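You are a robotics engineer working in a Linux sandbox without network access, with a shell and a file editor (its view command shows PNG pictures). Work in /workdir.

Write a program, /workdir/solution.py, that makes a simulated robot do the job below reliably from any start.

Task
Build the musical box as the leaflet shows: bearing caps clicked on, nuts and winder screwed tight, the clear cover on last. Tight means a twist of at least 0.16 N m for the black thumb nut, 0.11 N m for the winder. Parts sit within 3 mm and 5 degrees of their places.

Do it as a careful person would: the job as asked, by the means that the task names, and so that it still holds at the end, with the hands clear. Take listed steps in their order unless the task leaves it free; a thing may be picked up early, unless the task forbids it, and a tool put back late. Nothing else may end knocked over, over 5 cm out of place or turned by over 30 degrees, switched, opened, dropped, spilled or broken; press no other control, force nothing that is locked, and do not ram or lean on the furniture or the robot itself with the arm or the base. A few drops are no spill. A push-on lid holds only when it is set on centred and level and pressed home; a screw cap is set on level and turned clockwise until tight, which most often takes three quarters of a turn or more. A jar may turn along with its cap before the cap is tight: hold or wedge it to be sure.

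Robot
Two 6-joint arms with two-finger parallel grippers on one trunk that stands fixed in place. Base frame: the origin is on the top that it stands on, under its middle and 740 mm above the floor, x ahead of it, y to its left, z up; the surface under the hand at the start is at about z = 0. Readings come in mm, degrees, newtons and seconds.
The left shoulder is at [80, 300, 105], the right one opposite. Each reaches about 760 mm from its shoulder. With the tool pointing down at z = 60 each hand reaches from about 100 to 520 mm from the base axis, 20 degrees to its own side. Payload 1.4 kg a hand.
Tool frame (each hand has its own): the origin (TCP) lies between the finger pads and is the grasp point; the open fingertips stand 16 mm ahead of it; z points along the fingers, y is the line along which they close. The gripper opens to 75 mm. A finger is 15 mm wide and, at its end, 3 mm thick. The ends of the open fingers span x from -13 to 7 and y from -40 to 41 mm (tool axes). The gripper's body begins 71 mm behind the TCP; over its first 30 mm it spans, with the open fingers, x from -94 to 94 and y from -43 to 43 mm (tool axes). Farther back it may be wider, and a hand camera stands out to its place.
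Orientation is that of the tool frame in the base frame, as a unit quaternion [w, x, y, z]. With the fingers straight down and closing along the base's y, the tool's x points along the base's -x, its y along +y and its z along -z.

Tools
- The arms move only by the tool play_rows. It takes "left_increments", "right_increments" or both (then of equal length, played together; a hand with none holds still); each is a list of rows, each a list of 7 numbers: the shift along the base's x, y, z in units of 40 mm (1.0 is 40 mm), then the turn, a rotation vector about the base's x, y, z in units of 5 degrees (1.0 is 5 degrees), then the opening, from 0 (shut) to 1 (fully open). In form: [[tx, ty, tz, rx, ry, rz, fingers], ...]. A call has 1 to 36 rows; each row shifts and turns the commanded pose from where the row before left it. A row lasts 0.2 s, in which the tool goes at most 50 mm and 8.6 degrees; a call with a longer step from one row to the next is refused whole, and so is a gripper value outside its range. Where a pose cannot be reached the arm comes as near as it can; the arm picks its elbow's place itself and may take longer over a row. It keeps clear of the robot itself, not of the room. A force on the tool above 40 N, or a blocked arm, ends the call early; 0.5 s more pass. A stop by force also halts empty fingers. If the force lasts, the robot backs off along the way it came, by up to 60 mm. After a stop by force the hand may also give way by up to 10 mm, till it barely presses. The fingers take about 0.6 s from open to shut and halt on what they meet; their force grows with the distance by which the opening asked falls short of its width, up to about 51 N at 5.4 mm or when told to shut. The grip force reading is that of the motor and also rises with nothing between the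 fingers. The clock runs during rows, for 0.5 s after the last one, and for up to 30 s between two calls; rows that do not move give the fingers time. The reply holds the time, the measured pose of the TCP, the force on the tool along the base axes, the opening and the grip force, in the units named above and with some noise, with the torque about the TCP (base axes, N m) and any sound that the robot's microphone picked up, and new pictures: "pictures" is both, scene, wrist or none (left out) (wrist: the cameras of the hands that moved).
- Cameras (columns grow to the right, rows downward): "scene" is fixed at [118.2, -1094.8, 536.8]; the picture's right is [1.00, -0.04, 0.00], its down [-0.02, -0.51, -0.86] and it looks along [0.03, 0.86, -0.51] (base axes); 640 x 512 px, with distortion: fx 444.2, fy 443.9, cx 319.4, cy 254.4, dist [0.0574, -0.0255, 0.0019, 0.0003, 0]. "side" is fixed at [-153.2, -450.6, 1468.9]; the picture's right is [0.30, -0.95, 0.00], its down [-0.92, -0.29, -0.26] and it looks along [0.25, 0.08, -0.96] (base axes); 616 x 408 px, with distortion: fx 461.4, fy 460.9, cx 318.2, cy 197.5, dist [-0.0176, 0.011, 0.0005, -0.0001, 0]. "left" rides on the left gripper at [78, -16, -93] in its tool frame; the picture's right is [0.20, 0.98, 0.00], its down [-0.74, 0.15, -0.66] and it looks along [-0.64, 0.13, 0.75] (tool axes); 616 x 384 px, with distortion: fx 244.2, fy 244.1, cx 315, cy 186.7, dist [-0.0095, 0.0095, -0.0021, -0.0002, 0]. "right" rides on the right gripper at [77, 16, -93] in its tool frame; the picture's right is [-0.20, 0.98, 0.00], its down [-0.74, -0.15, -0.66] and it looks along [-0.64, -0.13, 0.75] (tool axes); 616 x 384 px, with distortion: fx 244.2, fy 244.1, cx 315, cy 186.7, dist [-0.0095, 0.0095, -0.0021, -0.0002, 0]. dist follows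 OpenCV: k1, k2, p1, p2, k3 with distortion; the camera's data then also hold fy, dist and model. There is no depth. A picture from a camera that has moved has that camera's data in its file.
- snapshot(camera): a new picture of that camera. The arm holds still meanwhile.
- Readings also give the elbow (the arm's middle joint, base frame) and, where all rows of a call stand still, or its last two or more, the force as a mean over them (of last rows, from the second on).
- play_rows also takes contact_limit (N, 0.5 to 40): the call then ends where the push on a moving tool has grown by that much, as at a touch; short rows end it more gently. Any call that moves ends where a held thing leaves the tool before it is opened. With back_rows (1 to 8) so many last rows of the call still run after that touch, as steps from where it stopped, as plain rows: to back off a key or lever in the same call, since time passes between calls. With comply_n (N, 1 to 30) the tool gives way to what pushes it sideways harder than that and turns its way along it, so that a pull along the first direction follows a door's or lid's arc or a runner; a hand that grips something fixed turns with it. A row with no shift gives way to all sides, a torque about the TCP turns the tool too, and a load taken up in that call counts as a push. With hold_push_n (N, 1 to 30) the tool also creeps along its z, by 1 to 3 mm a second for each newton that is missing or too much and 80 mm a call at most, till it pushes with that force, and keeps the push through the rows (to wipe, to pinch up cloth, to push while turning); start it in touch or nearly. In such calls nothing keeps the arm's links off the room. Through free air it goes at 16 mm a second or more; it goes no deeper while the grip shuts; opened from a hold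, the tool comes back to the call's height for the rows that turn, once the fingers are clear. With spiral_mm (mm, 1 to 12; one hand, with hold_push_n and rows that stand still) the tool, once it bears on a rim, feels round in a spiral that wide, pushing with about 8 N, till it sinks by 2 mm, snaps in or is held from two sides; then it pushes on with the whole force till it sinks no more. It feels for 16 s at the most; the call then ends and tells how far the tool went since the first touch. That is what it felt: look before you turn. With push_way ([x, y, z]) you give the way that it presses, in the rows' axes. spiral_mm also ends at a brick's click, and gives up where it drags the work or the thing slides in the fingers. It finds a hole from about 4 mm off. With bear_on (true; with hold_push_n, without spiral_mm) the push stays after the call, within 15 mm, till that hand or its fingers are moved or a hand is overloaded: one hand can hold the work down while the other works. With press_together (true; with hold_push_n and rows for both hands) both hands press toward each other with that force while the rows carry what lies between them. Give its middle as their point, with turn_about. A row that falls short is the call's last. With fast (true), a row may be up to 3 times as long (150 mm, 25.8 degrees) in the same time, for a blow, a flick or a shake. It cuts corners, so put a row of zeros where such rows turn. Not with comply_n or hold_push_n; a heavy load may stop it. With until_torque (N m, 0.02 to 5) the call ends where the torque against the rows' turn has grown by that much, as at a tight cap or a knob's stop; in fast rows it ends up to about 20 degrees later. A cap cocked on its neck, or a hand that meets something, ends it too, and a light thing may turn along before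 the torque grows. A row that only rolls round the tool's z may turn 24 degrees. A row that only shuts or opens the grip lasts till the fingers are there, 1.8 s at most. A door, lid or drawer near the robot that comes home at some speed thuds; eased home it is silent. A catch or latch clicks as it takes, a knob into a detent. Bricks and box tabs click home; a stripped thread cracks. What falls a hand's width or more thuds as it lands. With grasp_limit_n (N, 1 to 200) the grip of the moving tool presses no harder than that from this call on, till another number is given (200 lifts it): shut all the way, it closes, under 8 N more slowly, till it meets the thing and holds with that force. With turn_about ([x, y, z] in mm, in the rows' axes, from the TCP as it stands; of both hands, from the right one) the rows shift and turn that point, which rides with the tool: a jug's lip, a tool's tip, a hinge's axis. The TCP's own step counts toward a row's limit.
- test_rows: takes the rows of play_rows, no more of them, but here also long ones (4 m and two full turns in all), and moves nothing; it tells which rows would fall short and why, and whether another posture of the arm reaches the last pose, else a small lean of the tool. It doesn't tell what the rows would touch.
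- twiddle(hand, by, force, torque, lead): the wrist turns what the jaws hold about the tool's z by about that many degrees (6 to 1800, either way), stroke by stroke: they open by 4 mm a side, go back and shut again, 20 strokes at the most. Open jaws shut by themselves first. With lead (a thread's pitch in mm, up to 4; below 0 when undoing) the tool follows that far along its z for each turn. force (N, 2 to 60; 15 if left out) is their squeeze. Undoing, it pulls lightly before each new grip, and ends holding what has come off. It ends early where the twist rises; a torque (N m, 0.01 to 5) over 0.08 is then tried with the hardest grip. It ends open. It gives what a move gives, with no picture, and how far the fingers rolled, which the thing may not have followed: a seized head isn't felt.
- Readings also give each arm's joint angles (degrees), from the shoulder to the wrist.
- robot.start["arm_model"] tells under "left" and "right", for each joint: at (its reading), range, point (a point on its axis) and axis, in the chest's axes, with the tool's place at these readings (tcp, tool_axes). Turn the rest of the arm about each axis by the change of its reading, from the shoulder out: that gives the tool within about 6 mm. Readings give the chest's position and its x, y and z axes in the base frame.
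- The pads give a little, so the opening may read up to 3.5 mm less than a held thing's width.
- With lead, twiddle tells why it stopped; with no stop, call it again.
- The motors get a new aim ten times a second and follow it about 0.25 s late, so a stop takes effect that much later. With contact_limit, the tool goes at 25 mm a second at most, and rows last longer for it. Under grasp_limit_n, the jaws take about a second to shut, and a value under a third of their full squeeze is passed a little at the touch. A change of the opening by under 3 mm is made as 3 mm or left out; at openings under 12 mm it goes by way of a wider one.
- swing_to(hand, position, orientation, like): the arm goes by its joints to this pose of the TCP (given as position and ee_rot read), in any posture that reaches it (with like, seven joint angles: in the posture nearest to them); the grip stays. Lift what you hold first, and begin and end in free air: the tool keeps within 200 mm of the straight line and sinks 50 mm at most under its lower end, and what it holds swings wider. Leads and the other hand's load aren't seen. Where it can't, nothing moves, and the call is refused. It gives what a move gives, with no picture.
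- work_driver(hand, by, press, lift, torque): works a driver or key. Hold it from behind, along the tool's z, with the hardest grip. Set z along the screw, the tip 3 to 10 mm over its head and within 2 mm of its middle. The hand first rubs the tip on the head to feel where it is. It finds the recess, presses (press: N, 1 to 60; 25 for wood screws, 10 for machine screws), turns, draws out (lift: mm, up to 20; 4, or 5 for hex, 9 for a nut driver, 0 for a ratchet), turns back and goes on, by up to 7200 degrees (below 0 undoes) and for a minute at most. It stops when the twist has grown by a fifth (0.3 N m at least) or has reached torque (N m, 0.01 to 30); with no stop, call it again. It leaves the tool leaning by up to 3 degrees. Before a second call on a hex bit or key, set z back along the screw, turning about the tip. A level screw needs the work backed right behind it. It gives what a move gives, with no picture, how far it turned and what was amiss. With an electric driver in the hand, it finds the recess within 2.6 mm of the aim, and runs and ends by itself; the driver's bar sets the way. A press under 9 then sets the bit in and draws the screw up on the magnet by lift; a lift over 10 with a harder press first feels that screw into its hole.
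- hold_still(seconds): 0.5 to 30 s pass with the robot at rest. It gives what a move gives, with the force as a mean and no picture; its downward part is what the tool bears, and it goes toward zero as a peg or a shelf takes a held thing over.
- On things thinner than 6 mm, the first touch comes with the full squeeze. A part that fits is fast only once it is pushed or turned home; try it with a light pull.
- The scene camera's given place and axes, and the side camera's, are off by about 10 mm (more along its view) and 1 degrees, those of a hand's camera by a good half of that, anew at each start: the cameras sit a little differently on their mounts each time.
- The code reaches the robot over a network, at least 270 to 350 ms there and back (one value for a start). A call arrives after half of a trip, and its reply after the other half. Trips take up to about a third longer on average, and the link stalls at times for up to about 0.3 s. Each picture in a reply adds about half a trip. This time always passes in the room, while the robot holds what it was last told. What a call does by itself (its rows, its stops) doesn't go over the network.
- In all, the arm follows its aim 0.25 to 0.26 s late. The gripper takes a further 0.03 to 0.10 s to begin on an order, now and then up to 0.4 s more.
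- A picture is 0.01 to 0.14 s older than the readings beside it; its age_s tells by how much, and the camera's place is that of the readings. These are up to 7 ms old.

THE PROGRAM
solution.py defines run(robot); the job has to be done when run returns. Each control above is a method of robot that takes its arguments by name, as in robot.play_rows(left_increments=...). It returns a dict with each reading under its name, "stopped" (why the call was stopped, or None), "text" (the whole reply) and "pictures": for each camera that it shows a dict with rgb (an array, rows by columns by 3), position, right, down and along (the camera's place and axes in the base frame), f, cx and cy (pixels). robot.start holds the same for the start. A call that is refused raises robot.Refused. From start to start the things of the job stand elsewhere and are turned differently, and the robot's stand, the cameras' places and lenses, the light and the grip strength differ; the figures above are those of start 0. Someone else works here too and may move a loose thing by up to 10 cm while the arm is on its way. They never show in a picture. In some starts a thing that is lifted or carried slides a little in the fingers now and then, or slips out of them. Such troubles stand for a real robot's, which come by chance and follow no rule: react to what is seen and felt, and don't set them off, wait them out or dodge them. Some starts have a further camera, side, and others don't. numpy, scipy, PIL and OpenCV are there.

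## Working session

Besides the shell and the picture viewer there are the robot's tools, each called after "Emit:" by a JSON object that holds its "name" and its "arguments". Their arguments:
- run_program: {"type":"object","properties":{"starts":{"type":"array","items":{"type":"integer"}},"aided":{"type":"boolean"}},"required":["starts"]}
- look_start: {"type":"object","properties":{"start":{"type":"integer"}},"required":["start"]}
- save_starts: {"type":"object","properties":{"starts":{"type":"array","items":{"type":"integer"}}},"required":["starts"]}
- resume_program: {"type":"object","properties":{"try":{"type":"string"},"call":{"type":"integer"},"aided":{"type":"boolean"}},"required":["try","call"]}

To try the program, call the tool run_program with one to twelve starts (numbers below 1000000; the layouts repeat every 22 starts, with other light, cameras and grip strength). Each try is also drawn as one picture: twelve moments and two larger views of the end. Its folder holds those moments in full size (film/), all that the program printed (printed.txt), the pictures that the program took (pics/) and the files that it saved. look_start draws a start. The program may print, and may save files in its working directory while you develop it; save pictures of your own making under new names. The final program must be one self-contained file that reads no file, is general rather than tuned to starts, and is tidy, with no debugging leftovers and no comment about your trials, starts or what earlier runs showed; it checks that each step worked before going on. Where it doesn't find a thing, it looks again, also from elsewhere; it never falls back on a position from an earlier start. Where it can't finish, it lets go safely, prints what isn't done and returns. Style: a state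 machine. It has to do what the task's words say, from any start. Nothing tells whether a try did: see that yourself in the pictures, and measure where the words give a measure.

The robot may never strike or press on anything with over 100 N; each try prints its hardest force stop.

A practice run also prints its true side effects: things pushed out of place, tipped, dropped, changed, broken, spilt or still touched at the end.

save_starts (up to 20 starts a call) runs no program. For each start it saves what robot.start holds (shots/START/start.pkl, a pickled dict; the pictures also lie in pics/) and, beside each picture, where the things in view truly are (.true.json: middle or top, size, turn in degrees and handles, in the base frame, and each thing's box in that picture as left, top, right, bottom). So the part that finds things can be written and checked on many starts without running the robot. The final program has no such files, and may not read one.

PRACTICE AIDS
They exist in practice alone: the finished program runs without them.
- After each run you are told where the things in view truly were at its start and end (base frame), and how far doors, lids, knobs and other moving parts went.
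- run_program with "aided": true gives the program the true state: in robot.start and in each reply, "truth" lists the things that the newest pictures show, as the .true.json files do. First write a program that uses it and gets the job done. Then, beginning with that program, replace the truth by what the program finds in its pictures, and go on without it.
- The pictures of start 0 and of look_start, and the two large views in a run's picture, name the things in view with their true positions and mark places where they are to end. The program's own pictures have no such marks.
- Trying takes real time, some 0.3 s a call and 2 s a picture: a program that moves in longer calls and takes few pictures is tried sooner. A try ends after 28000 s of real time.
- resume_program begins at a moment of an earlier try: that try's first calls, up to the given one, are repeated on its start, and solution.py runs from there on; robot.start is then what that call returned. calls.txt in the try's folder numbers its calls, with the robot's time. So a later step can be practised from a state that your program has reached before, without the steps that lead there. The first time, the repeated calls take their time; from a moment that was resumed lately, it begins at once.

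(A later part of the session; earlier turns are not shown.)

```bash
cd /workdir; cat src/e_*.py src/i_*.py
```

```text
# ---------------------------------------------------------------- what is believed: a Kalman filter over the arms' errors and the things' poses

def variance(*sigmas):
    return np.diag(np.square(np.array(sigmas, float)))


class Body:
    """A thing with its pose: in the base frame, or in the tool's frame while an arm holds it.

    slot and scale are where the filter keeps the pose's error, and how much larger than its model the thing looks."""

    def __init__(self, name, shape, slot, scale):
        self.name, self.shape, self.slot, self.scale = name, shape, slot, scale
        self.T, self.holder, self.seat = None, None, None

    def own(self, spread):
        """A spread along the base's axes, or about the pads of the arm that holds the body, in the body's own frame."""
        turned = adjoint(inv(self.T) @ shift(*(PAD if self.holder else self.T[:3, 3])))
        return turned @ spread @ turned.T


class Belief:
    """Each arm has errors of its joints' zeros, a sag, errors of its camera's mount and of its own stand,
    and a rest that holds near one posture only."""

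    JOINTS, MOUNT, LOCAL, STAND = slice(0, 9), slice(9, 15), slice(15, 21), slice(21, 27)
    ARM_SPREAD = variance(0.8, 1.0, 1.2, 2.5, 2.0, 3.0, 0.5, 0.5, 0.5, 7, 5, 7, 0.4, 0.4, 0.4,
                          0.6, 0.6, 0.6, 0.2, 0.2, 0.2, 9, 5, 5, 0.7, 0.8, 0.1)

    def __init__(self):
        self.x, self.P = np.zeros(0), np.zeros((0, 0))
        self.bodies, self.base = [], None

    def allot(self, spread):
        slot = slice(len(self.x), len(self.x) + len(spread))
        self.x, self.P = np.pad(self.x, (0, len(spread))), np.pad(self.P, (0, len(spread)))
        self.P[slot, slot] = spread
        return slot

    def add(self, name, shape):
        self.bodies.append(Body(name, shape, self.allot(np.zeros((6, 6))), self.allot(variance(0.25 / shape.radius))))
        return self.bodies[-1]

    def put(self, body, T, spread, holder=None):
        """Forgets what was known of a body's pose."""
        body.T, body.holder, body.seat = T, holder, None
        self.P[body.slot], self.P[:, body.slot] = 0, 0
        self.loosen(body, spread)

    def loosen(self, body, spread):
        self.P[body.slot, body.slot] += body.own(spread)

    def seat(self, body, seat):
        """The body now sits on the base, at this pose in the base's frame."""
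        self.put(body, self.base.T @ seat, np.zeros((6, 6)))
        body.seat = seat

    def doubt(self, arm):
        """Allows that an arm is farther off in its posture than is usual."""
        local = self.part(arm, self.LOCAL)
        self.P[local, local] += variance(3, 3, 3, 1, 1, 1)

    def part(self, arm, which):
        return slice(arm.slot.start + which.start, arm.slot.start + which.stop)

    @staticmethod
    def joint_errors(q):
        """How each joint's error follows from the zeros and the sag in the posture q."""
        frames = links(q, 1)
        out = about(2, q[0])[:, 0]
        ahead = [(apply(frames[-1], (-30, 0, -100)) - frames[i][:3, 3]) @ out for i in (1, 2, 3)]
        return np.c_[np.eye(6), np.pad(np.diag(ahead) / 400, ((1, 2), (0, 0)))]

    def true_joints(self, arm, q):
        return q + self.joint_errors(q) @ self.x[arm.slot][self.JOINTS]

    def stand(self, arm):
        return arm.foot @ twist(self.x[arm.slot][self.STAND]) @ inv(arm.foot)

    def tool(self, arm, q):
        """Where the tool truly is when the joints read q."""
        return self.stand(arm) @ links(self.true_joints(arm, q), arm.side)[-1] @ twist(self.x[arm.slot][self.LOCAL])

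    def reading_for(self, arm, T):
        """The joint readings at which the tool truly is at T."""
        true = joints_for(inv(self.stand(arm)) @ T @ inv(twist(self.x[arm.slot][self.LOCAL])), arm.side)
        q = true
        for _ in range(2):
            q = q + true - self.true_joints(arm, q)
        return q

    def rough_readings(self, arm, T):
        """The same for an array of poses, to half a degree."""
        return joints_for(inv(self.stand(arm)) @ T, arm.side) - self.x[arm.slot][:6]

    def mount(self, arm):
        return twist(self.x[arm.slot][self.MOUNT]) @ arm.mount

    def camera(self, picture):
        return self.tool(picture.arm, picture.joints) @ self.mount(picture.arm)

    def where(self, body):
        if body.seat is not None:
            return self.base.T @ body.seat
        return body.T if body.holder is None else self.tool(body.holder, body.holder.joints) @ body.T

    def travel(self, arm, q):
        """The arm is now in the posture q: the farther it went, the less of the local error holds."""
        kept = math.exp(-np.abs((q - arm.believed_at) * (1, 1, 1, 0.7, 0.7, 0.4)).max() / 30)
        local = self.part(arm, self.LOCAL)
        self.x[local] *= kept
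        self.P[local] *= kept
        self.P[:, local] *= kept
        self.P[local, local] += (1 - kept * kept) * self.ARM_SPREAD[self.LOCAL, self.LOCAL]
        arm.believed_at = q

    def drift(self, arm, q, T):
        """How the errors of an arm in the posture q move a frame T that is thought to ride with its tool."""
        H = np.zeros((6, len(self.x)))
        frames = links(self.true_joints(arm, q), arm.side)
        axes = np.array([f[:3, a] * s for f, a, s in zip(frames, (2, 1, 1, 1, 0, 2), (arm.side, 1, 1, 1, -arm.side, -arm.side))])
        screws = np.c_[np.cross([f[:3, 3] for f in frames[:6]], axes) * math.pi / 180, axes].T
        H[:, self.part(arm, self.STAND)] = adjoint(inv(T) @ arm.foot)
        H[:, self.part(arm, self.JOINTS)] = adjoint(inv(T) @ self.stand(arm)) @ screws @ self.joint_errors(q)
        H[:, self.part(arm, self.LOCAL)] = adjoint(inv(T) @ self.tool(arm, q))
        return H

    def expect(self, picture, body):
        """A body's pose as the camera should see it, and how that depends on the state."""
        arm = picture.arm
        if body.holder is arm:
            in_tool, H = body.T, np.zeros((6, len(self.x)))
        else:
            T = self.where(body)
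            in_tool, H = inv(self.tool(arm, picture.joints)) @ T, -self.drift(arm, picture.joints, T)
            if body.holder is not None:
                H += self.drift(body.holder, body.holder.joints, T)
        seen = inv(self.mount(arm)) @ in_tool
        ray = inv(seen)[:3, 3] - body.shape.centre
        H[:, self.part(arm, self.MOUNT)] = -adjoint(inv(in_tool))
        H[:, body.slot], H[:3, body.scale.start] = np.eye(6), ray
        return seen @ shift(*ray * self.x[body.scale]), H

    def blockers(self, picture, but=None):
        """All that may hide something in the picture, placed in the camera's frame."""
        arm = picture.arm
        from_tool, from_world = inv(self.mount(arm)), inv(self.camera(picture))
        found = [(shape, from_tool @ T) for shape, T in gripper_blockers(picture.gap)]
        for body in self.bodies:
            if body is not but and body.T is not None:
                found.append((body.shape, from_tool @ body.T if body.holder is arm else from_world @ self.where(body)))
            if body.holder not in (None, arm):
                found += [(shape, from_world @ body.holder.tool @ T) for shape, T in gripper_blockers(body.holder.gap)]
        return found

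    def unexplained(self, picture):
        """The pixels that show nothing known."""
        return np.max([picture.silhouette(*blocker) for blocker in self.blockers(picture)], 0) == 0

    def measure(self, picture, body, pinned=None, spread=None):
        """Fits a body to a picture near where it is expected.

        pinned tells to how many mm its line of sight is known; spread takes the place of what the filter knows."""
        self.travel(picture.arm, picture.joints)
        T, H = self.expect(picture, body)
        spread = H @ self.P @ H.T if spread is None else body.own(spread)
        if pinned:
            across = np.linalg.svd([inv(T)[:3, 3] - body.shape.centre])[2][1:] @ adjoint(shift(*-body.shape.centre))[:3]
            spread -= spread @ across.T @ np.linalg.solve(across @ spread @ across.T + pinned ** 2 * np.eye(2), across @ spread)
        others = self.blockers(picture, body)
        fit = Fit(picture, body.shape, T, spread, others, search(picture, body.shape, T, spread, others))
        fit.H = H
        return fit

    def update(self, H, information, pull):
        PH = self.P @ H.T
        gain = PH @ np.linalg.inv(np.eye(len(H)) + information @ H @ PH)
        self.x += gain @ pull
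        self.P -= gain @ information @ PH.T
        self.P = (self.P + self.P.T) / 2
        for body in self.bodies:
            if body.T is not None:
                body.T = body.T @ twist(self.x[body.slot])
            self.x[body.slot] = 0

    def learn(self, fit):
        """Takes a fit in, allowing for the models' own errors."""
        sight = inv(fit.T)[:3, 3]
        rough = variance(0.12, 0.12, 0.12, 0.08, 0.08, 0.08)
        rough[:3, :3] += np.outer(sight, sight) * 0.003 ** 2
        soften = np.linalg.inv(np.eye(6) + fit.information @ rough)
        self.update(fit.H, soften @ fit.information, soften @ fit.pull)

    def feel(self, arm, point, height, sigma=0.35):
        """Takes in that a point of the tool, or of its load if it has one, touches something that high."""
        H = self.drift(arm, arm.joints, shift(*point))[2:3]
        if arm.load is not None:
            H[:, arm.load.slot] = adjoint(inv(shift(*point)) @ self.where(arm.load))[2]
        self.update(H, np.eye(1) / sigma ** 2, np.array([height - point[2]]) / sigma ** 2)

    def see_fingers(self, picture):
        """Finds how the camera sits on its mount from where the open fingers show."""
        lines = FingerLines(picture.gap)
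        T, H = inv(self.mount(picture.arm)), np.zeros((6, len(self.x)))
        H[:, self.part(picture.arm, self.MOUNT)] = -np.eye(6)
        spread = H @ self.P @ H.T
        fits = [Fit(picture, lines, T, spread, (), search(picture, lines, T, spread * wider, ())) for wider in (1, 1.5, 2.5)]
        fit = max(fits, key=lambda f: f.support)
        fit.H = H
        if fit.support > 0.6:
            self.learn(fit)
        return fit.support > 0.6


# ---------------------------------------------------------------- keeping track of things

ON_TABLE = variance(4, 4, 0.2, 0.3, 0.3, 5)
IN_HAND = variance(1.0, 0.3, 0.5, 1.0, 1.5, 1.0)
SLIDING = variance(0.6, 0.05, 0.6, 0.2, 1.5, 0.2)
SLID = variance(4, 0.3, 4, 2, 12, 8)
ON_BASE = variance(0.7, 0.7, 5, 2.5, 2.5, 4)


class Eyes(Finder):
    """Keeps the belief in step with what the hands' cameras show."""

    def __init__(self, belief):
        super().__init__(belief)
        self.table = Table(belief)

    def look(self, arm):
        picture = arm.picture()
        self.table.note(picture)
        return picture

    def see_base(self, picture):
        belief = self.belief
        fit = belief.measure(picture, belief.base)
        if fit.share > 0.1 and (fit.support < 0.45 or fit.surprise > 4):
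            belief.doubt(picture.arm)
            fit = belief.measure(picture, belief.base)
        seen = fit.share > 0.1 and fit.support > 0.42
        if seen:
            belief.learn(fit)
        return seen

    def see_load(self, picture, body):
        """Measures how a body sits in the fingers, where it may have slid."""
        belief = self.belief
        belief.loosen(body, SLIDING)
        fit, wide = belief.measure(picture, body), belief.measure(picture, body, spread=SLID)
        if wide.support > fit.support + 0.08:
            belief.loosen(body, SLID)
            fit = wide
        seen = fit.share > 0.15 and fit.support > 0.38
        if seen:
            belief.learn(fit)
            self.check_ends(picture, body)
        return seen

    def see_lying(self, picture, body, least=0.6):
        """Measures a body where it is believed to lie. Tells if it is there."""
        fit = self.belief.measure(picture, body)
        seen = self.merit(picture, body, fit, on_table=False) > least * LOOKS[body.name].least
        if seen:
            self.belief.learn(fit)
        return seen

    def see_around(self, picture, body):
        """Measures the loose things next to a body."""
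        for other in self.belief.bodies:
            if (other.name != "leaflet" and other not in (body, self.belief.base) and other.T is not None
                    and other.holder is None and other.seat is None and separation(body.shape, body.T, other.shape, other.T, 60) < 60):
                self.belief.loosen(other, ON_TABLE / 4)
                self.see_lying(picture, other, 0.9)

    def watch(self, picture, body):
        """Measures the body that is about to be taken, and looks for it if it isn't there."""
        if not self.see_lying(picture, body):
            was, body.T = body.T[:3, 3], None
            self.find([body], [picture], lambda places: np.linalg.norm(places - was, axis=1) < 150)
            raise Setback("it is not where it was")
        self.check_ends(picture, body)

    def check_ends(self, picture, body):
        """Makes sure that the cylinder's gear is at the end where it is believed to be."""
        if body.name == "cylinder":
            T, others = self.belief.expect(picture, body)[0], self.belief.blockers(picture, body)
            here, there = (likeness(picture, CYLINDER, T @ shift(x) @ twin, others, ["black"])[0] for x, twin in zip((0, -4), HALF))
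            if there > here + 0.25:
                self.belief.put(body, body.T @ HALF[1], IN_HAND * 9 if body.holder else ON_TABLE, body.holder)
                raise Setback("its gear is at the other end")

    def inspect(self, picture, body):
        """Where a body that was set on the base is seen to be, in the base's frame; None if it doesn't show there."""
        self.see_base(picture)
        fit = self.belief.measure(picture, body, spread=ON_BASE)
        colour = likeness(picture, body.shape, fit.T, self.belief.blockers(picture, body))[0]
        return body.seat @ twist(fit.move) if fit.share > 0.15 and fit.support > 0.4 and colour > 0.25 else None
```

```bash
cd /workdir; cat src/g_*.py
```

```text
# ---------------------------------------------------------------- keeping clear of things

HOVER = 30.0
GRIPPER_CORNERS = np.vstack([FINGER_END, FINGER_ROOT, PALM.corners, CAMERA.corners])
SILHOUETTE = np.unique(np.c_[GRIPPER_CORNERS, np.ones(len(GRIPPER_CORNERS))], axis=0)
POLE = Shape([("", rod(56, 0, 45)), ("", rod(43, 45, 75)), ("", np.vstack([rod(22, 75, 76, 15), rod(22, 699, 700, -229)]))], step=10)
PILLAR = Shape([("", rod(54, 0, 70)), ("", slab(38, 101, 0, 20))], step=10)
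NEIGHBOURS = Shape([("", box(-95, 260, 200, 520, 0, 75))], step=10)


def polar(azimuth, reach, height, pitch=4.0):
    """The posture with the tool that far from the arm's column; azimuths count towards the other arm."""
    return joints_for(pose(facing(azimuth, pitch), (*(COLUMN[:2] + reach * about(2, azimuth)[:2, 0]), height)), 1)


TUCKED, PARKED = polar(0, 210, 175), polar(-55, 200, 170)


def separation(shape, T, other, place, least=30.0):
    """About how far two placed shapes are apart, up to least; negative if they overlap."""
    if np.linalg.norm(apply(T, shape.centre) - apply(place, other.centre)) < shape.radius + other.radius + least:
        for a, b, relative in ((shape, other, inv(place) @ T), (other, shape, inv(T) @ place)):
            points, margin = apply(relative, a.probes), max(least, 0)
            points = points[((points > b.bounds[0] - margin) & (points < b.bounds[1] + margin)).all(1)]
            if len(points):
                least = min(least, float(b.distance(points).min()))
    return least


class Bulk:
    """The room that an arm takes up with its tool at T: solids for the hand and its load, balls for the links."""

    RADII = np.array([46, 40, 34, 34, 38] + [45] * 6 + [29] * 7 + [38], float)
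    WRIST, UPPER_ARM = slice(0, 5), slice(11, 19)

    def __init__(self, arm, T, gap, load=None, q=None):
        self.arm, self.T = arm, T
        self.solids = [(FINGER_SHAPES[s], T @ shift(y=s * gap / 2), 0) for s in (1, -1)] + [(PALM, T, 2), (CAMERA, T, 2)]
        if load is not None:
            self.solids.append((load.shape, T @ load.T, 0))
        frames = links(joints_for(T, arm.side) if q is None else q, arm.side)
        shoulder, elbow, bend, wrist = (frame[:3, 3] for frame in frames[1:5])
        self.centres = np.array([apply(frames[6], (-44, 0, -115)), wrist, *apply(frames[4], [(-55, 0, 0), (55, 0, 0)]), (wrist + bend) / 2,
                                 *np.linspace(bend, elbow, 6), *np.linspace(elbow, shoulder, 9)[1:-1], apply(frames[0], (13, 0, 0))])

    def height(self):
        return min(lowest(T, shape.corners)[2] for shape, T, _ in self.solids)

    def from_shape(self, shape, place, least):
        if lowest(-place, shape.corners)[2] < least + 3 - (self.centres[:11, 2] - self.RADII[:11]).min():
            least = min(least, float((shape.distance(apply(inv(place), self.centres[:11])) - self.RADII[:11]).min()) - 3)
        for solid, T, margin in self.solids:
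            least = separation(solid, T, shape, place, least + margin) - margin
        return least

    def from_balls(self, centres, radii, links_):
        least = (np.linalg.norm(self.centres[links_, None] - centres, axis=2) - self.RADII[links_, None] - radii).min()
        return min(least, *[(shape.distance(apply(inv(T), centres)) - radii).min() for shape, T, _ in self.solids])

    def clearance(self, obstacles, other=None, least=25.0):
        """The room that is left to the obstacles, to the arm's own upper part and to the other arm, up to least."""
        least = min(least, self.from_balls(self.centres[self.UPPER_ARM], self.RADII[self.UPPER_ARM], self.WRIST))
        if other is not None:
            least = min(least, self.from_balls(other.centres, self.RADII, slice(None)) - 5)
            obstacles = obstacles + [(shape, T) for shape, T, _ in other.solids]
        for shape, place in obstacles:
            least = self.from_shape(shape, place, least)
        return least


def joint_distance(a, b):
    return np.abs((b - a) * (1, 1, 1, 0.6, 0.6, 0.3)).max()


class Room:
    """What the arms have to keep clear of, and ways around it.

    mishaps are tool poses at which something went wrong; margin is the room that open fingers must have."""

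    def __init__(self, belief, arms, table):
        self.belief, self.arms, self.table, self.mishaps, self.margin = belief, arms, table, [], 1.0
        self.trunk = [(POLE, np.eye(4))] + [(PILLAR, arm.foot) for arm in arms]
        self.fixtures = list(self.trunk)

    def other(self, arm):
        return self.arms[self.arms[0] is arm]

    def obstacles(self, but=None):
        return self.fixtures + [(body.shape, self.belief.where(body)) for body in self.belief.bodies
                                if body.T is not None and body.holder is None and body is not but]

    def freedom(self, arm, tools):
        return leeway(self.belief.rough_readings(arm, tools))

    def bulk(self, arm, q):
        return Bulk(arm, self.belief.tool(arm, q), max(arm.gap, arm.opening), arm.load, q)

    def near_body(self, arm, readings):
        """Whether the hand comes so near the robot itself that only the robot can tell if it may."""
        return any(Bulk(arm, T, arm.gap).clearance(self.trunk, least=32) < 32 for T in readings)

    def may_reach(self, arm, T):
        """Whether the robot lets the tool come down to T."""
        low, high = (self.belief.rough_readings(arm, raised(T, height)) for height in (-3, HOVER))
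        return (min(leeway(low), leeway(high)) < 0 or not self.near_body(arm, [T])
                or arm.keeps_off_body(arm.readings_through([np.r_[high[0], TUCKED[1:]], high]) + [arm.reading_at(low)], 2))

    def way(self, arm, goal):
        """Postures that lead to the goal (joint readings) in free air."""
        obstacles, other = self.obstacles(), self.bulk(self.other(arm), self.other(arm).joints)

        def room_at(q):
            bulk = self.bulk(arm, q)
            return min(bulk.height() - 20, bulk.clearance(obstacles, other))

        def detours(q):
            reach = max(200.0, np.linalg.norm(arm.reading_at(q)[:2, 3] - arm.foot[:2, 3]))
            up = [q - (0, math.degrees(height / reach), 0, 0, 0, 0) for height in (40, 100)]
            tucked = np.r_[q[0], TUCKED[1:5], q[5]]
            return [[], up[:1], up[1:], [tucked], [up[0], tucked]]

        def length(corners):
            return sum(joint_distance(a, b) + 3 for a, b in zip(corners, corners[1:]))

        def ease(a, b):
            """1 if there is plenty of room all the way from a to b, below 0 if there is too little."""
            key = (*a, *b)
            if key not in legs:
                legs[key] = 1.0 if leeway(b) > 0.5 else -1.0
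                for q in np.linspace(a, b, 3 + int(joint_distance(a, b) / 2.5)):
                    if legs[key] >= 0:
                        needed, wanted = (min(most, *[room - less + rise * joint_distance(q, end) for end, room in ends])
                                          for most, less, rise in ((5, 5, 0.4), (18, 1, 1)))
                        legs[key] = min(legs[key], (room_at(q) - needed) / (wanted - needed))
            return legs[key]

        legs, ends = {}, [(q, room_at(q)) for q in (arm.joints, goal)]
        outs, backs, random = detours(arm.joints), detours(goal), np.random.default_rng(0)
        ways = sorted(([arm.joints, *out, *back[::-1], goal] for out in outs for back in backs), key=length)
        for _ in range(40):
            via = polar((arm.joints[0] + goal[0]) / 2 + random.uniform(-40, 40), random.uniform(200, 340), random.uniform(150, 260), 20)
            ways.append([arm.joints, *outs[random.integers(3)], np.r_[via[:5], random.uniform(-100, 100)], *backs[random.integers(3)], goal])
        rated = []
        for corners in ways:
            rated.append(1.0)
            for a, b in zip(corners, corners[1:]):
                rated[-1] = min(rated[-1], ease(a, b)) if rated[-1] >= 0 else rated[-1]
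            if rated[-1] >= max([0, *rated[:-1]]):
                readings = arm.readings_through(corners[1:])
                if self.near_body(arm, readings) and not arm.keeps_off_body(readings):
                    rated[-1] = -1
            if max(rated) >= (1 if len(rated) < 25 else 0.7):
                break
        if max(rated) < 0:
            raise Setback("no free way for the arm")
        return ways[int(np.argmax(rated))][1:]

    def viewpoint(self, arm, point, distance, roll):
        """A free pose of the tool from which the camera sees a point well, with the wrist's roll near the given one; or None."""
        tools = np.array([pose(facing(yaw, pitch), point) @ shift(20, 0, -distance) for yaw in range(0, 360, 10) for pitch in (5, 15, 25, 35)])
        q = self.belief.rough_readings(arm, tools)
        costs = np.where(leeway(q) > 8, np.abs(q[:, 5] - roll) / 20 + 15 * (1 + tools[:, 2, 2]), np.inf)
        obstacles = self.obstacles()
        return next((tools[i] for i in np.argsort(costs)[:30]
                     if costs[i] < np.inf and Bulk(arm, tools[i], FULL_GAP).clearance(obstacles) > 12), None)

    def stroke(self, body, axis):
        """The arm and grip that can roll farthest round a part on an upright axis, and between which yaws."""
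        obstacles, best = self.obstacles(body), (0, None)
        for grip in (grip for grip in KINDS[body.name].grips if grip.fitting):
            tools = np.array([axis @ turn(2, yaw) @ grip.tool for yaw in range(0, 360, 5)])
            for arm in self.arms:
                free = np.minimum(self.freedom(arm, tools), self.freedom(arm, raised(tools, HOVER)) + 4) > 8
                if free.sum() - 8 * grip.cost > best[0]:
                    free = [ok and Bulk(arm, T, grip.opening).clearance(obstacles, least=3) > 2 for ok, T in zip(free, tools)] * 2
                    count, first = max((free[i:].index(False), i) for i in range(len(tools)))
                    if count - 8 * grip.cost > best[0]:
                        best = (count - 8 * grip.cost, (arm, grip, 5 * first, 5 * (first + count - 1)))
        if best[1] is None:
            raise Setback("no hand can turn it")
        return best[1]


# ---------------------------------------------------------------- routes: which hand takes a part how, and where it sets it down

LEG_COST, MIDDLE, STAND_OFF = 12.0, (190, -40), 45.0


def leaning(shape, rest, lean):
    T = turn(0, lean) @ rest
    return raised(T, -lowest(T, shape.corners)[2]) if lean else rest


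class Leg:
    """One pick and put: the part, turned by twin, is taken with the grip, let go at release and comes to lie at rest."""

    def __init__(self, arm, grip, twin, last=False, release=None, rest=None):
        self.arm, self.grip, self.twin, self.last, self.release, self.rest = arm, grip, twin, last, release, rest


class Holds:
    """What it costs each arm to hold a part at each of some poses, with each grip, in each of the part's twin turns.

    What the hand would run into is only worked out for those holds that come into question."""

    def __init__(self, room, obstacles, twins, grips, poses, hovers, gaps):
        self.room, self.obstacles, self.gaps, self.checked = room, obstacles, gaps, set()
        self.parked = [Bulk(arm, arm.reading_at(PARKED), FULL_GAP) for arm in room.arms]
        self.tools = np.array(poses)[:, None, None] @ (np.array(twins) @ np.array([grip.tool for grip in grips])[:, None])
        self.costs = np.full((2, *self.tools.shape[:3]), np.inf)
        usable = self.tools[..., 2, 2] < -0.4
        usable[usable] = (self.tools[usable][:, 2] @ SILHOUETTE.T).min(1) > -0.6
        low, high = self.tools[usable], self.tools[usable]
        high[:, 2, 3] += np.broadcast_to(np.reshape(hovers, (-1, 1, 1)), usable.shape)[usable]
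        for arm, costs in zip(room.arms, self.costs):
            q = room.belief.rough_readings(arm, low)
            free, behind_pole = np.minimum(leeway(q), room.freedom(arm, high) + 2), np.maximum(0, q[:, 0] - 95)
            costs[usable] = np.where(free > 6, 30 / np.maximum(free, 1) + 6 * (1 + low[:, 2, 2]) + behind_pole / 4, np.inf)

    def confirm(self, a, m, g, least):
        """Looks closely at the cheapest twin turns of a hold. Tells if its cost stands."""
        arm, costs = self.room.arms[a], self.costs[a, m, g]
        before = costs.min()
        while costs.min() < np.inf and (a, m, g, int(np.argmin(costs))) not in self.checked:
            s = int(np.argmin(costs))
            self.checked.add((a, m, g, s))
            T = self.tools[m, g, s]
            bulk = Bulk(arm, T, self.gaps[g])
            room = bulk.clearance(self.obstacles, self.parked[1 - a], least + 4) if bulk.height() > -0.6 else -99
            mishaps = sum(who is arm and max(np.divide(apart(T, there), (20, 14))) < 1 for who, there in self.room.mishaps)
            costs[s] += np.inf if room < least else 1.5 * (least + 4 - room) + 8 * mishaps
        return costs.min() < before + 0.3

    def allowed(self, a, m, g):
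        """Tells if the robot itself allows the cheapest twin turn of a hold."""
        s = np.argmin(self.costs[a, m, g])
        if not self.room.may_reach(self.room.arms[a], self.tools[m, g, s]):
            self.costs[a, m, g, s] = np.inf
        return self.costs[a, m, g, s] < np.inf


def picks(room, body, twins, grips):
    """The free ways to pick a body up where it lies, the cheapest first."""
    take = Holds(room, room.obstacles(body), twins, grips, [body.T], HOVER, [grip.opening for grip in grips])
    take.costs += np.array([grip.cost for grip in grips])[:, None]
    while take.costs.min() < np.inf:
        a, _, g, s = np.unravel_index(np.argmin(take.costs), take.costs.shape)
        if take.confirm(a, 0, g, room.margin) and np.argmin(take.costs[a, 0, g]) == s and take.allowed(a, 0, g):
            yield Leg(room.arms[a], grips[g], twins[s])
            take.costs[a, 0, g, s] = np.inf


def skewed(body, kind):
    """Slightly turned forms of the usual grips, for a part that lies in a tight spot."""
    grips = []
    for grip, twin in itertools.product(kind.grips, kind.twins):
        T = body.T @ twin @ grip.tool
        for yaw, pitch in itertools.product((-13, 0, 13), (-7, 0, 7)) if T[2, 2] < -0.4 else ():
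            turned = pose(about(2, yaw) @ T[:3, :3] @ about(1, pitch), apply(T, PAD)) @ shift(*-PAD)
            turned = raised(turned, lowest(T, FINGER_END)[2] - lowest(turned, FINGER_END)[2])
            grips.append(Grip(inv(body.T) @ turned, grip.width, grip.cost + abs(yaw) / 3, False, grip.span))
    return grips


def relays(room, body, rests):
    """Poses at which a body may be let go on free table, each with the pose in which it comes to lie."""
    table, found = room.table, []
    free = table.room(room.obstacles(body))
    spots = table.points[(free.flat > 16) & (table.points[:, 0] > 80)]
    yaws = [0] if len(KINDS[body.name].twins) == len(ROUND) else range(0, 360, 20)
    corners = apply(rests[0][0], body.shape.corners)
    footprint = np.linspace(corners.min(0), corners.max(0), 6)
    footprint = np.array([(x, y, 0) for x in footprint[:, 0] for y in footprint[:, 1]])
    margins = np.array([table.at(free, spots[:, None] + footprint @ about(2, yaw).T).min(1) for yaw in yaws]).T
    costs = np.linalg.norm(spots[:, :2] - MIDDLE, axis=1) - 4 * np.minimum(margins.max(1), 40)
    costs[margins.max(1) < 10] = np.inf
    for _ in range(16):
        if costs.min(initial=np.inf) < np.inf:
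            i = np.argmin(costs)
            costs[np.linalg.norm(spots - spots[i], axis=1) < 50] = np.inf
            found += [(flat(*spots[i, :2], 2.5, yaw) @ leaning(body.shape, rest, lean), flat(*spots[i], yaw) @ rest)
                      for rest, leans in rests for lean in leans for yaw, margin in zip(yaws, margins[i]) if margin > 10]
    return found


def way_back(room, body, origin):
    """The leg that puts a held body back where it lay, or else anywhere on the table."""
    arm = body.holder
    if room.freedom(arm, origin @ inv(body.T)) > 2 and abs(Bulk(arm, origin @ inv(body.T), arm.gap, body).height()) < 20:
        return Leg(arm, arm.grasp, np.eye(4), False, origin, origin)
    stations = relays(room, body, KINDS[body.name].rests)
    for release, rest in stations:
        T = release @ inv(body.T)
        if room.freedom(arm, T) > 4 and Bulk(arm, T, arm.gap).height() > 0 and Bulk(arm, T, arm.gap + 10).clearance(room.obstacles()) > 3:
            return Leg(arm, arm.grasp, np.eye(4), False, release, rest)
    raise Setback("there is no place to put it down")


class Route:
    """The cheapest chain of picks and puts that takes a part to its seat, by way of free spots on the table if need be.

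    A hand may fail to reach both ends, or to turn the part as far as it has to be turned."""

    def __init__(self, room, body, step):
        self.room, self.body, self.step, self.kind = room, body, step, KINDS[body.name]
        self.obstacles, self.here = room.obstacles(body), len(step.seats)
        seats = [room.belief.base.T @ seat for seat in step.seats]
        self.stations = [(raised(seat, step.drop), seat) for seat in seats] + [(body.T, body.T)]
        if self.solve(2 * LEG_COST):
            return
        self.stations += relays(room, body, self.kind.rests)
        if self.solve():
            return
        if body.holder or not self.solve(odd=[leg.grip for leg in itertools.islice(picks(room, body, ROUND[:1], skewed(body, self.kind)), 6)]):
            raise Setback("no hand can take it there")

    def solve(self, most=1e6, odd=()):
        """Looks for legs that cost no more than most. The odd grips serve for the first pick alone."""
        here, arms, twins, count, holder = self.here, self.room.arms, self.kind.twins, len(self.stations), self.body.holder
        usual, releases, rests = len(self.kind.grips), *zip(*self.stations)
        grips = [*self.kind.grips, *odd, *([Grip(inv(self.body.T), holder.grasp.width, 0, holder.grasp.fitting)] if holder else [])]
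        hovers = np.where(np.arange(count) < here, self.step.over - self.step.drop, HOVER)
        put = Holds(self.room, self.obstacles, twins, grips, releases, hovers, [grip.width + 5 for grip in grips])
        take = Holds(self.room, self.obstacles, twins, grips, rests, HOVER, [grip.opening for grip in grips])
        take.costs += np.array([grip.cost for grip in grips])[:, None] + LEG_COST
        take.costs[:, here + 1:, usual:] = np.inf
        put.costs += np.array([angle_between(a[2, :3], b[2, :3]) / 5 for a, b in self.stations])[:, None, None]
        put.costs[:, :here, [not grip.fitting for grip in grips]] = put.costs[:, here] = np.inf
        for _ in range(600):
            takes, puts = take.costs.min(3), put.costs.min(3)
            to_go = np.where(np.arange(count) < here, 0, np.inf)
            for _ in range(4):
                holding = (puts + to_go[:, None]).min(1)
                to_go[here:] = (takes + holding[:, None]).min((0, 2))[here:]
            hold = (arms.index(holder), len(grips) - 1) if holder else None
            if (holding[hold] + LEG_COST if hold else to_go[here]) > most:
                return False
            m, sound, self.legs, used = here, True, [], []
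            while m >= here and len(self.legs) < 5:
                a, g = hold or np.unravel_index(np.argmin(takes[:, m] + holding), holding.shape)
                end = int(np.argmin(puts[a, :, g] + to_go))
                sound &= (bool(hold) or take.confirm(a, m, g, self.room.margin)) & put.confirm(a, end, g, self.room.margin + (-1 if end < here else 3))
                self.legs.append(Leg(arms[a], grips[g], twins[np.argmin(take.costs[a, m, g])], end < here,
                                     *(T @ twins[np.argmin(put.costs[a, end, g])] for T in self.stations[end])))
                used += [(put, a, end, g)] + ([] if hold else [(take, a, m, g)])
                m, hold = end, None
            if sound and all(holds.allowed(*index) for holds, *index in used):
                return True
        return False


def meeting(room, giver, body, hold):
    """Where the giver, whose tool is at hold in the part's frame, can pass an upright grip of it to the other hand.

    Returns the part's pose and the taker's leg, or None."""
    taker, kind, random = room.other(giver), KINDS[body.name], np.random.default_rng(0)
    tools = np.tile(np.eye(4), (6000, 1, 1))
    angles = random.uniform((-20, -85, -180), (130, 0, 180), (len(tools), 3)) * (taker.side, 1, 1)
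    tools[:, :3, :3] = Rotation.from_euler("ZYZ", angles, degrees=True).as_matrix() @ DOWN
    tools[:, :3, 3] = random.uniform((180, -90, 130), (340, 90, 260), (len(tools), 3))
    free = np.minimum(room.freedom(taker, tools), room.freedom(taker, tools @ shift(z=-STAND_OFF)))
    options, obstacles = [], room.obstacles(body)
    for grip in kind.grips:
        for twin in kind.twins:
            given = tools @ inv(twin @ grip.tool) @ hold
            both = np.minimum(free, np.minimum(room.freedom(giver, given), room.freedom(giver, given @ shift(z=-STAND_OFF))))
            costs = np.where(both > 12, 60 / np.maximum(both, 1) + 3 * (tools @ taker.mount)[:, 2, 2] + tools[:, 2, 3] / 80, np.inf) + grip.cost
            options += [(costs[i], tools[i], given[i], grip, twin) for i in np.argsort(costs)[:25] if costs[i] < np.inf]
    for _, T, given, grip, twin in sorted(options, key=lambda option: option[0]):
        giving, taking = Bulk(giver, given, 18), Bulk(taker, T, grip.opening)
        if (min(giving.height(), taking.height()) > 50 and min(giving.clearance(obstacles), taking.clearance(obstacles)) > 20
                and min(taking.clearance([], giving), Bulk(taker, T, grip.width).clearance([], giving) + 2) > 2):
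            return given @ inv(hold), Leg(taker, grip, twin)
    return None


def pick_to_pass(room, body):
    """The leg with which a lying winder is best picked up so that the other hand can take it over by its wings."""
    for leg in itertools.chain(picks(room, body, HALF, FALLEN_WINDER.grips), picks(room, body, HALF[:1], skewed(body, FALLEN_WINDER))):
        if meeting(room, leg.arm, body, leg.twin @ leg.grip.tool):
            return leg
    raise Setback("no hand can pick it up")
```

```bash
cd /workdir; cat src/h_*.py
```

```text
# ---------------------------------------------------------------- finding things

SIGHT = 430.0


class Stencil:
    """Points inside a thing as it lies, by their colours, and points just beside it: a quick test of many places."""

    def __init__(self, shape, colours, rest, yaws, step):
        self.rest, self.yaws, self.step, self.radius = rest, yaws, step, shape.radius
        self.thin, count = "wire" in colours, 48 if shape.radius > 100 else 22
        random, corners = np.random.default_rng(0), apply(rest, shape.corners)
        self.top = corners[:, 2].max()
        heights = np.linspace(0, self.top, 12)[:, None]
        inside = {colour: [] for colour in colours}
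        for k, solid in enumerate(shape.solids):
            if shape.colours[k] in inside:
                points = random.uniform(solid.min(0), np.minimum(solid.max(0), (999, 999, 100)), (4000, 3))
                points = points[shape.distances(points)[:, k] < 0][:math.ceil(6 * np.prod(np.sort(np.ptp(solid, axis=0))[1:]) / step ** 2)]
                above = shape.distances((points[:, None] + heights[1:] * rest[2, :3]).reshape(-1, 3))[:, :len(shape.solids)] < 0
                inside[shape.colours[k]].extend(points[~np.delete(above, k, 1).reshape(len(points), -1).any(1)])
        self.inside = {channel_of(colour): apply(rest, random.permutation(points)[:count]) for colour, points in inside.items()}
        self.middle = np.vstack(list(self.inside.values()))[:, 2].mean()
        points = random.uniform(corners.min(0) - 3 * step, corners.max(0) + 3 * step, (900, 3)) * (1, 1, 0)
        gaps = shape.distance(apply(inv(rest), points[:, None] + heights * Z).reshape(-1, 3)).reshape(900, 12).min(1) / step - self.thin
        self.beside = points[(gaps > 0.7) & (gaps < 2)][:count]

    def best(self, picture, camera, clear, region):
        """The likeliest poses in a picture, with their scores.

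        clear marks the pixels that show nothing known; region tells which places come into question."""
        view, eye = inv(camera), camera[:3, 3]
        along = np.arange(-SIGHT, SIGHT, self.step)
        places = np.stack(np.meshgrid(along + eye[0], along + eye[1], [0.0]), -1).reshape(-1, 3)
        places = places[(np.linalg.norm(places - eye, axis=1) < SIGHT + self.radius / 2) & region(places)]
        middles = apply(view, places + self.middle * Z)
        places, uv = (v[middles[:, 2] > 30] for v in (places, picture.pixels(middles)))
        level, wide = (int(np.clip(math.log2(size / 2), 0, 6)) for size in (self.step * (1 + 2 * self.thin), self.radius))
        tint = np.max([picture.read(uv, channel, wide) for channel in self.inside], 0)
        places = places[picture.inside(uv, -self.radius) & (tint > 0.03 - 0.02 * self.thin)]

        def share(points, channels, unseen, gain=1):
            uv = picture.pixels(apply(view, points))
            at = np.clip(np.rint(uv).astype(int), 0, (picture.width - 1, picture.height - 1))
            shown = picture.inside(uv, 0) & clear[at[..., 1], at[..., 0]]
            value = np.minimum(1, gain * np.max([picture.read(uv, channel, level) for channel in channels], 0))
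            return np.where(shown, value, 0.3 * unseen).sum(1) / np.where(shown, 1, 0.3).sum(1)

        score, yaws, gain = np.zeros(len(places)), np.zeros(len(places)), 4 if self.thin else 1
        for yaw in self.yaws:
            R = about(2, yaw)
            own = np.prod([share(places[:, None] + points @ R.T, [channel], 0, gain) for channel, points in self.inside.items()], 0)
            own **= 1 / len(self.inside)
            index = np.nonzero(own > np.maximum(score, 0.1))[0]
            beside = places[index, None] + self.beside @ R.T
            beside[..., 2] = self.top * ((places[index] - eye) @ R @ self.beside.T > 0)
            own = own[index] * (1 - share(beside, self.inside, 0.5, gain)) * (0.4 + 0.6 * share(beside, [channel_of("table")], 0.5))
            better = own > score[index]
            score[index[better]], yaws[index[better]] = own[better], yaw
        found = []
        while len(found) < 4 and score.max(initial=0) > 0.05:
            i = np.argmax(score)
            found.append((float(score[i]), flat(*places[i], yaws[i]) @ self.rest))
            score[np.linalg.norm(places - places[i], axis=1) < min(self.radius, 60)] = 0
        return found


class Looks:
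    """How to find one kind of thing.

    alike are turns at which it looks much the same from afar, heights tells how unsure its height is, least is the merit it needs."""

    def __init__(self, shape, colours, rests, yaws, step, alike=(), heights=0.0, least=0.25):
        self.shape, self.step, self.alike, self.least = shape, step, (0, *alike), least
        self.spread = variance(60, 60, *((heights, 1.5, 1.5) if heights else (0.3, 0.3, 0.3)), 7)
        self.stencils = [Stencil(shape, colours, rest, yaws, step) for rest in rests]


UPRIGHT = [np.eye(4)]
LOOKS = {"base": Looks(BASE, ["walnut", "brass"], UPRIGHT, range(0, 180, 10), 12, [180]),
         "leaflet": Looks(LEAFLET, ["steel"], UPRIGHT, range(-60, 61, 10), 16, least=0.15),
         "cover": Looks(COVER, ["wire"], UPRIGHT, range(0, 180, 6), 8, least=0.17),
         "comb": Looks(COMB, ["steel"], [shift(z=10)], range(0, 180, 15), 8, [180], 7),
         "bar": Looks(BAR, ["copper"], [shift(z=10)], range(0, 180, 10), 6, [], 7),
         "cylinder": Looks(CYLINDER, ["brass"], [shift(z=17.5)], range(0, 180, 10), 7, [180], 2.5),
         "barrel": Looks(BARREL, ["blue"], UPRIGHT, [0], 4),
         "comb rest": Looks(COMB_REST, ["pine"], UPRIGHT, range(0, 90, 10), 7, [90], least=0.17),
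         "cylinder rest": Looks(CYLINDER_REST, ["pine"], UPRIGHT, range(0, 180, 10), 7, least=0.2),
         "brake": Looks(BRAKE, ["red", "brass"], UPRIGHT, range(0, 180, 15), 3, least=0.2),
         "wheel": Looks(WHEEL, ["white"], UPRIGHT, [0], 3),
         "nut": Looks(NUT, ["black"], UPRIGHT, [0], 3),
         "winder": Looks(WINDER, ["steel"], [WINDER_LYING], range(0, 360, 24), 3, [120, 240]),
         "cap": Looks(CAP, ["steel"], [CAP_LYING], range(0, 360, 20), 2.5)}


def lying_at(camera, seen, shape, like):
    """The pose that lies as the pose like does, in the line of sight and the turn of a shape seen by a camera."""
    T, eye = camera @ seen, camera[:3, 3]
    R = about(2, spin_of(T[:3, :3] @ like[:3, :3].T)[2]) @ like[:3, :3]
    anchor = shape.centre * (shape.radius < 100)
    ray = apply(T, anchor) - eye
    return pose(R, eye + ray * (apply(like, anchor)[2] - eye[2]) / ray[2] - R @ anchor)


def coincide(shape, T, other, place):
    """Whether two placed shapes claim the same spot."""
    distance = np.linalg.norm(apply(T, shape.centre) - apply(place, other.centre))
    return distance < (shape.radius if shape is other else 10) or separation(shape, T, other, place) < -5


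class Finder:
    """Looks for things in pictures and enters them in the belief."""

    def __init__(self, belief):
        self.belief = belief

    def merit(self, picture, body, fit, on_table=True):
        """How well a fit explains the picture, 0 to 1."""
        if fit.share < 0.15 or fit.support < 0.15:
            return 0.0
        inside, ends, table = likeness(picture, body.shape, fit.T, self.belief.blockers(picture, body))
        doubt = math.exp(-max(0.0, fit.surprise - 3) / 3) * (min(1.0, table / 0.12) if on_table else 1)
        return fit.support * inside * ends * min(1.0, 0.5 + fit.share) * doubt

    def rate(self, body, picture, T):
        """Settles a guess on a picture. Returns its merit and the pose."""
        looks, best = LOOKS[body.name], (0.0, T)
        for pinned in (0.6 * looks.step, 0.3 * looks.step):
            self.belief.put(body, T, looks.spread)
            fit = self.belief.measure(picture, body, pinned)
            T, merit = lying_at(self.belief.camera(picture), fit.T, body.shape, T), self.merit(picture, body, fit)
            best = (merit, T) if merit > best[0] else best
            if not 0.04 < merit < 0.4:
                break
        body.T = None
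        return best

    def enter(self, body, T, first, pictures, merit):
        """Enters a body that was found in one picture, unless something else is there, and measures it in the others."""
        belief = self.belief
        if merit < LOOKS[body.name].least or any(
                other.T is not None and other.holder is None and coincide(body.shape, T, other.shape, belief.where(other))
                for other in belief.bodies):
            return
        belief.put(body, T, LOOKS[body.name].spread)
        for picture in sorted(pictures, key=lambda picture: np.abs(picture.joints - first.joints).max()):
            if body.name != "leaflet" and np.linalg.norm(belief.camera(picture)[:3, 3] - body.T[:3, 3]) < SIGHT + body.shape.radius:
                fit = belief.measure(picture, body, 1.0 if picture is first else None)
                if self.merit(picture, body, fit) > 0.6 * merit:
                    belief.learn(fit)

    def try_at(self, body, T, pictures):
        """Looks for a body at one pose."""
        views = sorted(((inv(self.belief.camera(picture)) @ T, picture) for picture in pictures), key=lambda view: np.linalg.norm(view[0][:3, 3]))
        rated = [(*self.rate(body, picture, T), picture) for seen, picture in views[:4] if Outline(picture, body.shape, seen, ()).share > 0.4]
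        if rated:
            merit, T, picture = max(rated, key=lambda entry: entry[0])
            self.enter(body, T, picture, pictures, merit)

    def find(self, bodies, pictures, region):
        """Looks for those of the bodies whose places aren't known. The best fit takes a place first."""
        missing, rated = [body for body in bodies if body.T is None], []
        clear = [self.belief.unexplained(picture) for picture in pictures] if missing else []
        for body in {body.name: body for body in missing}.values():
            looks, count = LOOKS[body.name], sum(other.name == body.name for other in missing)
            guesses = [(score, picture, T) for picture, mask in zip(pictures, clear) for stencil in looks.stencils
                       for score, T in stencil.best(picture, self.belief.camera(picture), mask, region)]
            good, sure, tries = [], [], 6 + 4 * count
            for _, picture, guess in sorted(guesses, key=lambda guess: -guess[0]):
                middle = apply(guess, body.shape.centre)
                if tries and len(sure) < count and all(np.linalg.norm(middle - place) > body.shape.radius for place in sure):
                    turned = [shift(*middle) @ turn(2, angle) @ shift(*-middle) @ guess for angle in looks.alike]
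                    fits, tries = [(*self.rate(body, picture, T), body.name, picture) for T in turned], tries - 1
                    rated += fits
                    if max(fit[0] for fit in fits) > looks.least + 0.15:
                        (sure if any(np.linalg.norm(middle - place) < body.shape.radius for place in good) else good).append(middle)
        for merit, T, name, picture in sorted(rated, key=lambda entry: -entry[0]):
            body = next((body for body in missing if body.name == name and body.T is None), None)
            if body is not None:
                self.enter(body, T, picture, pictures, merit)


class Table:
    """Where the table top has been seen bare."""

    CELL, CORNER, CELLS = 8.0, np.array([-100.0, -760.0]), (90, 150)

    def __init__(self, belief):
        self.belief, self.bare = belief, np.zeros(self.CELLS, np.uint8)
        self.points = np.c_[np.indices(self.CELLS).reshape(2, -1).T * self.CELL + self.CORNER, np.zeros(self.bare.size)]

    def note(self, picture):
        points = apply(inv(self.belief.camera(picture)), self.points)
        uv = picture.pixels(points)
        shown = np.nonzero((points[:, 2] > 30) & (np.linalg.norm(points, axis=1) < SIGHT) & picture.inside(uv))[0]
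        self.bare.flat[shown[picture.read(uv[shown], channel_of("table")) > 0.6]] = 1

    def at(self, grid, points):
        index = np.clip(np.rint((points[..., :2] - self.CORNER) / self.CELL).astype(int), 0, np.subtract(self.CELLS, 1))
        return grid[index[..., 0], index[..., 1]]

    def holds(self, points):
        """Which of the points lie over the table."""
        broad, top = cv2.morphologyEx(self.bare, cv2.MORPH_OPEN, np.ones((5, 5), np.uint8)), np.zeros_like(self.bare)
        if broad.any():
            cv2.fillConvexPoly(top, cv2.convexHull(cv2.findNonZero(broad)), 1)
        return self.at(cv2.dilate(top, np.ones((3, 3), np.uint8)), points) > 0

    def room(self, obstacles):
        """For each cell, how far it is from all but bare table."""
        free = cv2.morphologyEx(self.bare, cv2.MORPH_CLOSE, np.ones((2, 2), np.uint8), borderValue=0)
        for shape, T in obstacles:
            free.flat[np.min([shape.distance(apply(inv(T), self.points + z * Z)) for z in (2, 8, 16)], 0) < self.CELL / 2] = 0
        return cv2.distanceTransform(np.pad(free, 1), cv2.DIST_L2, 5)[1:-1, 1:-1] * self.CELL
```

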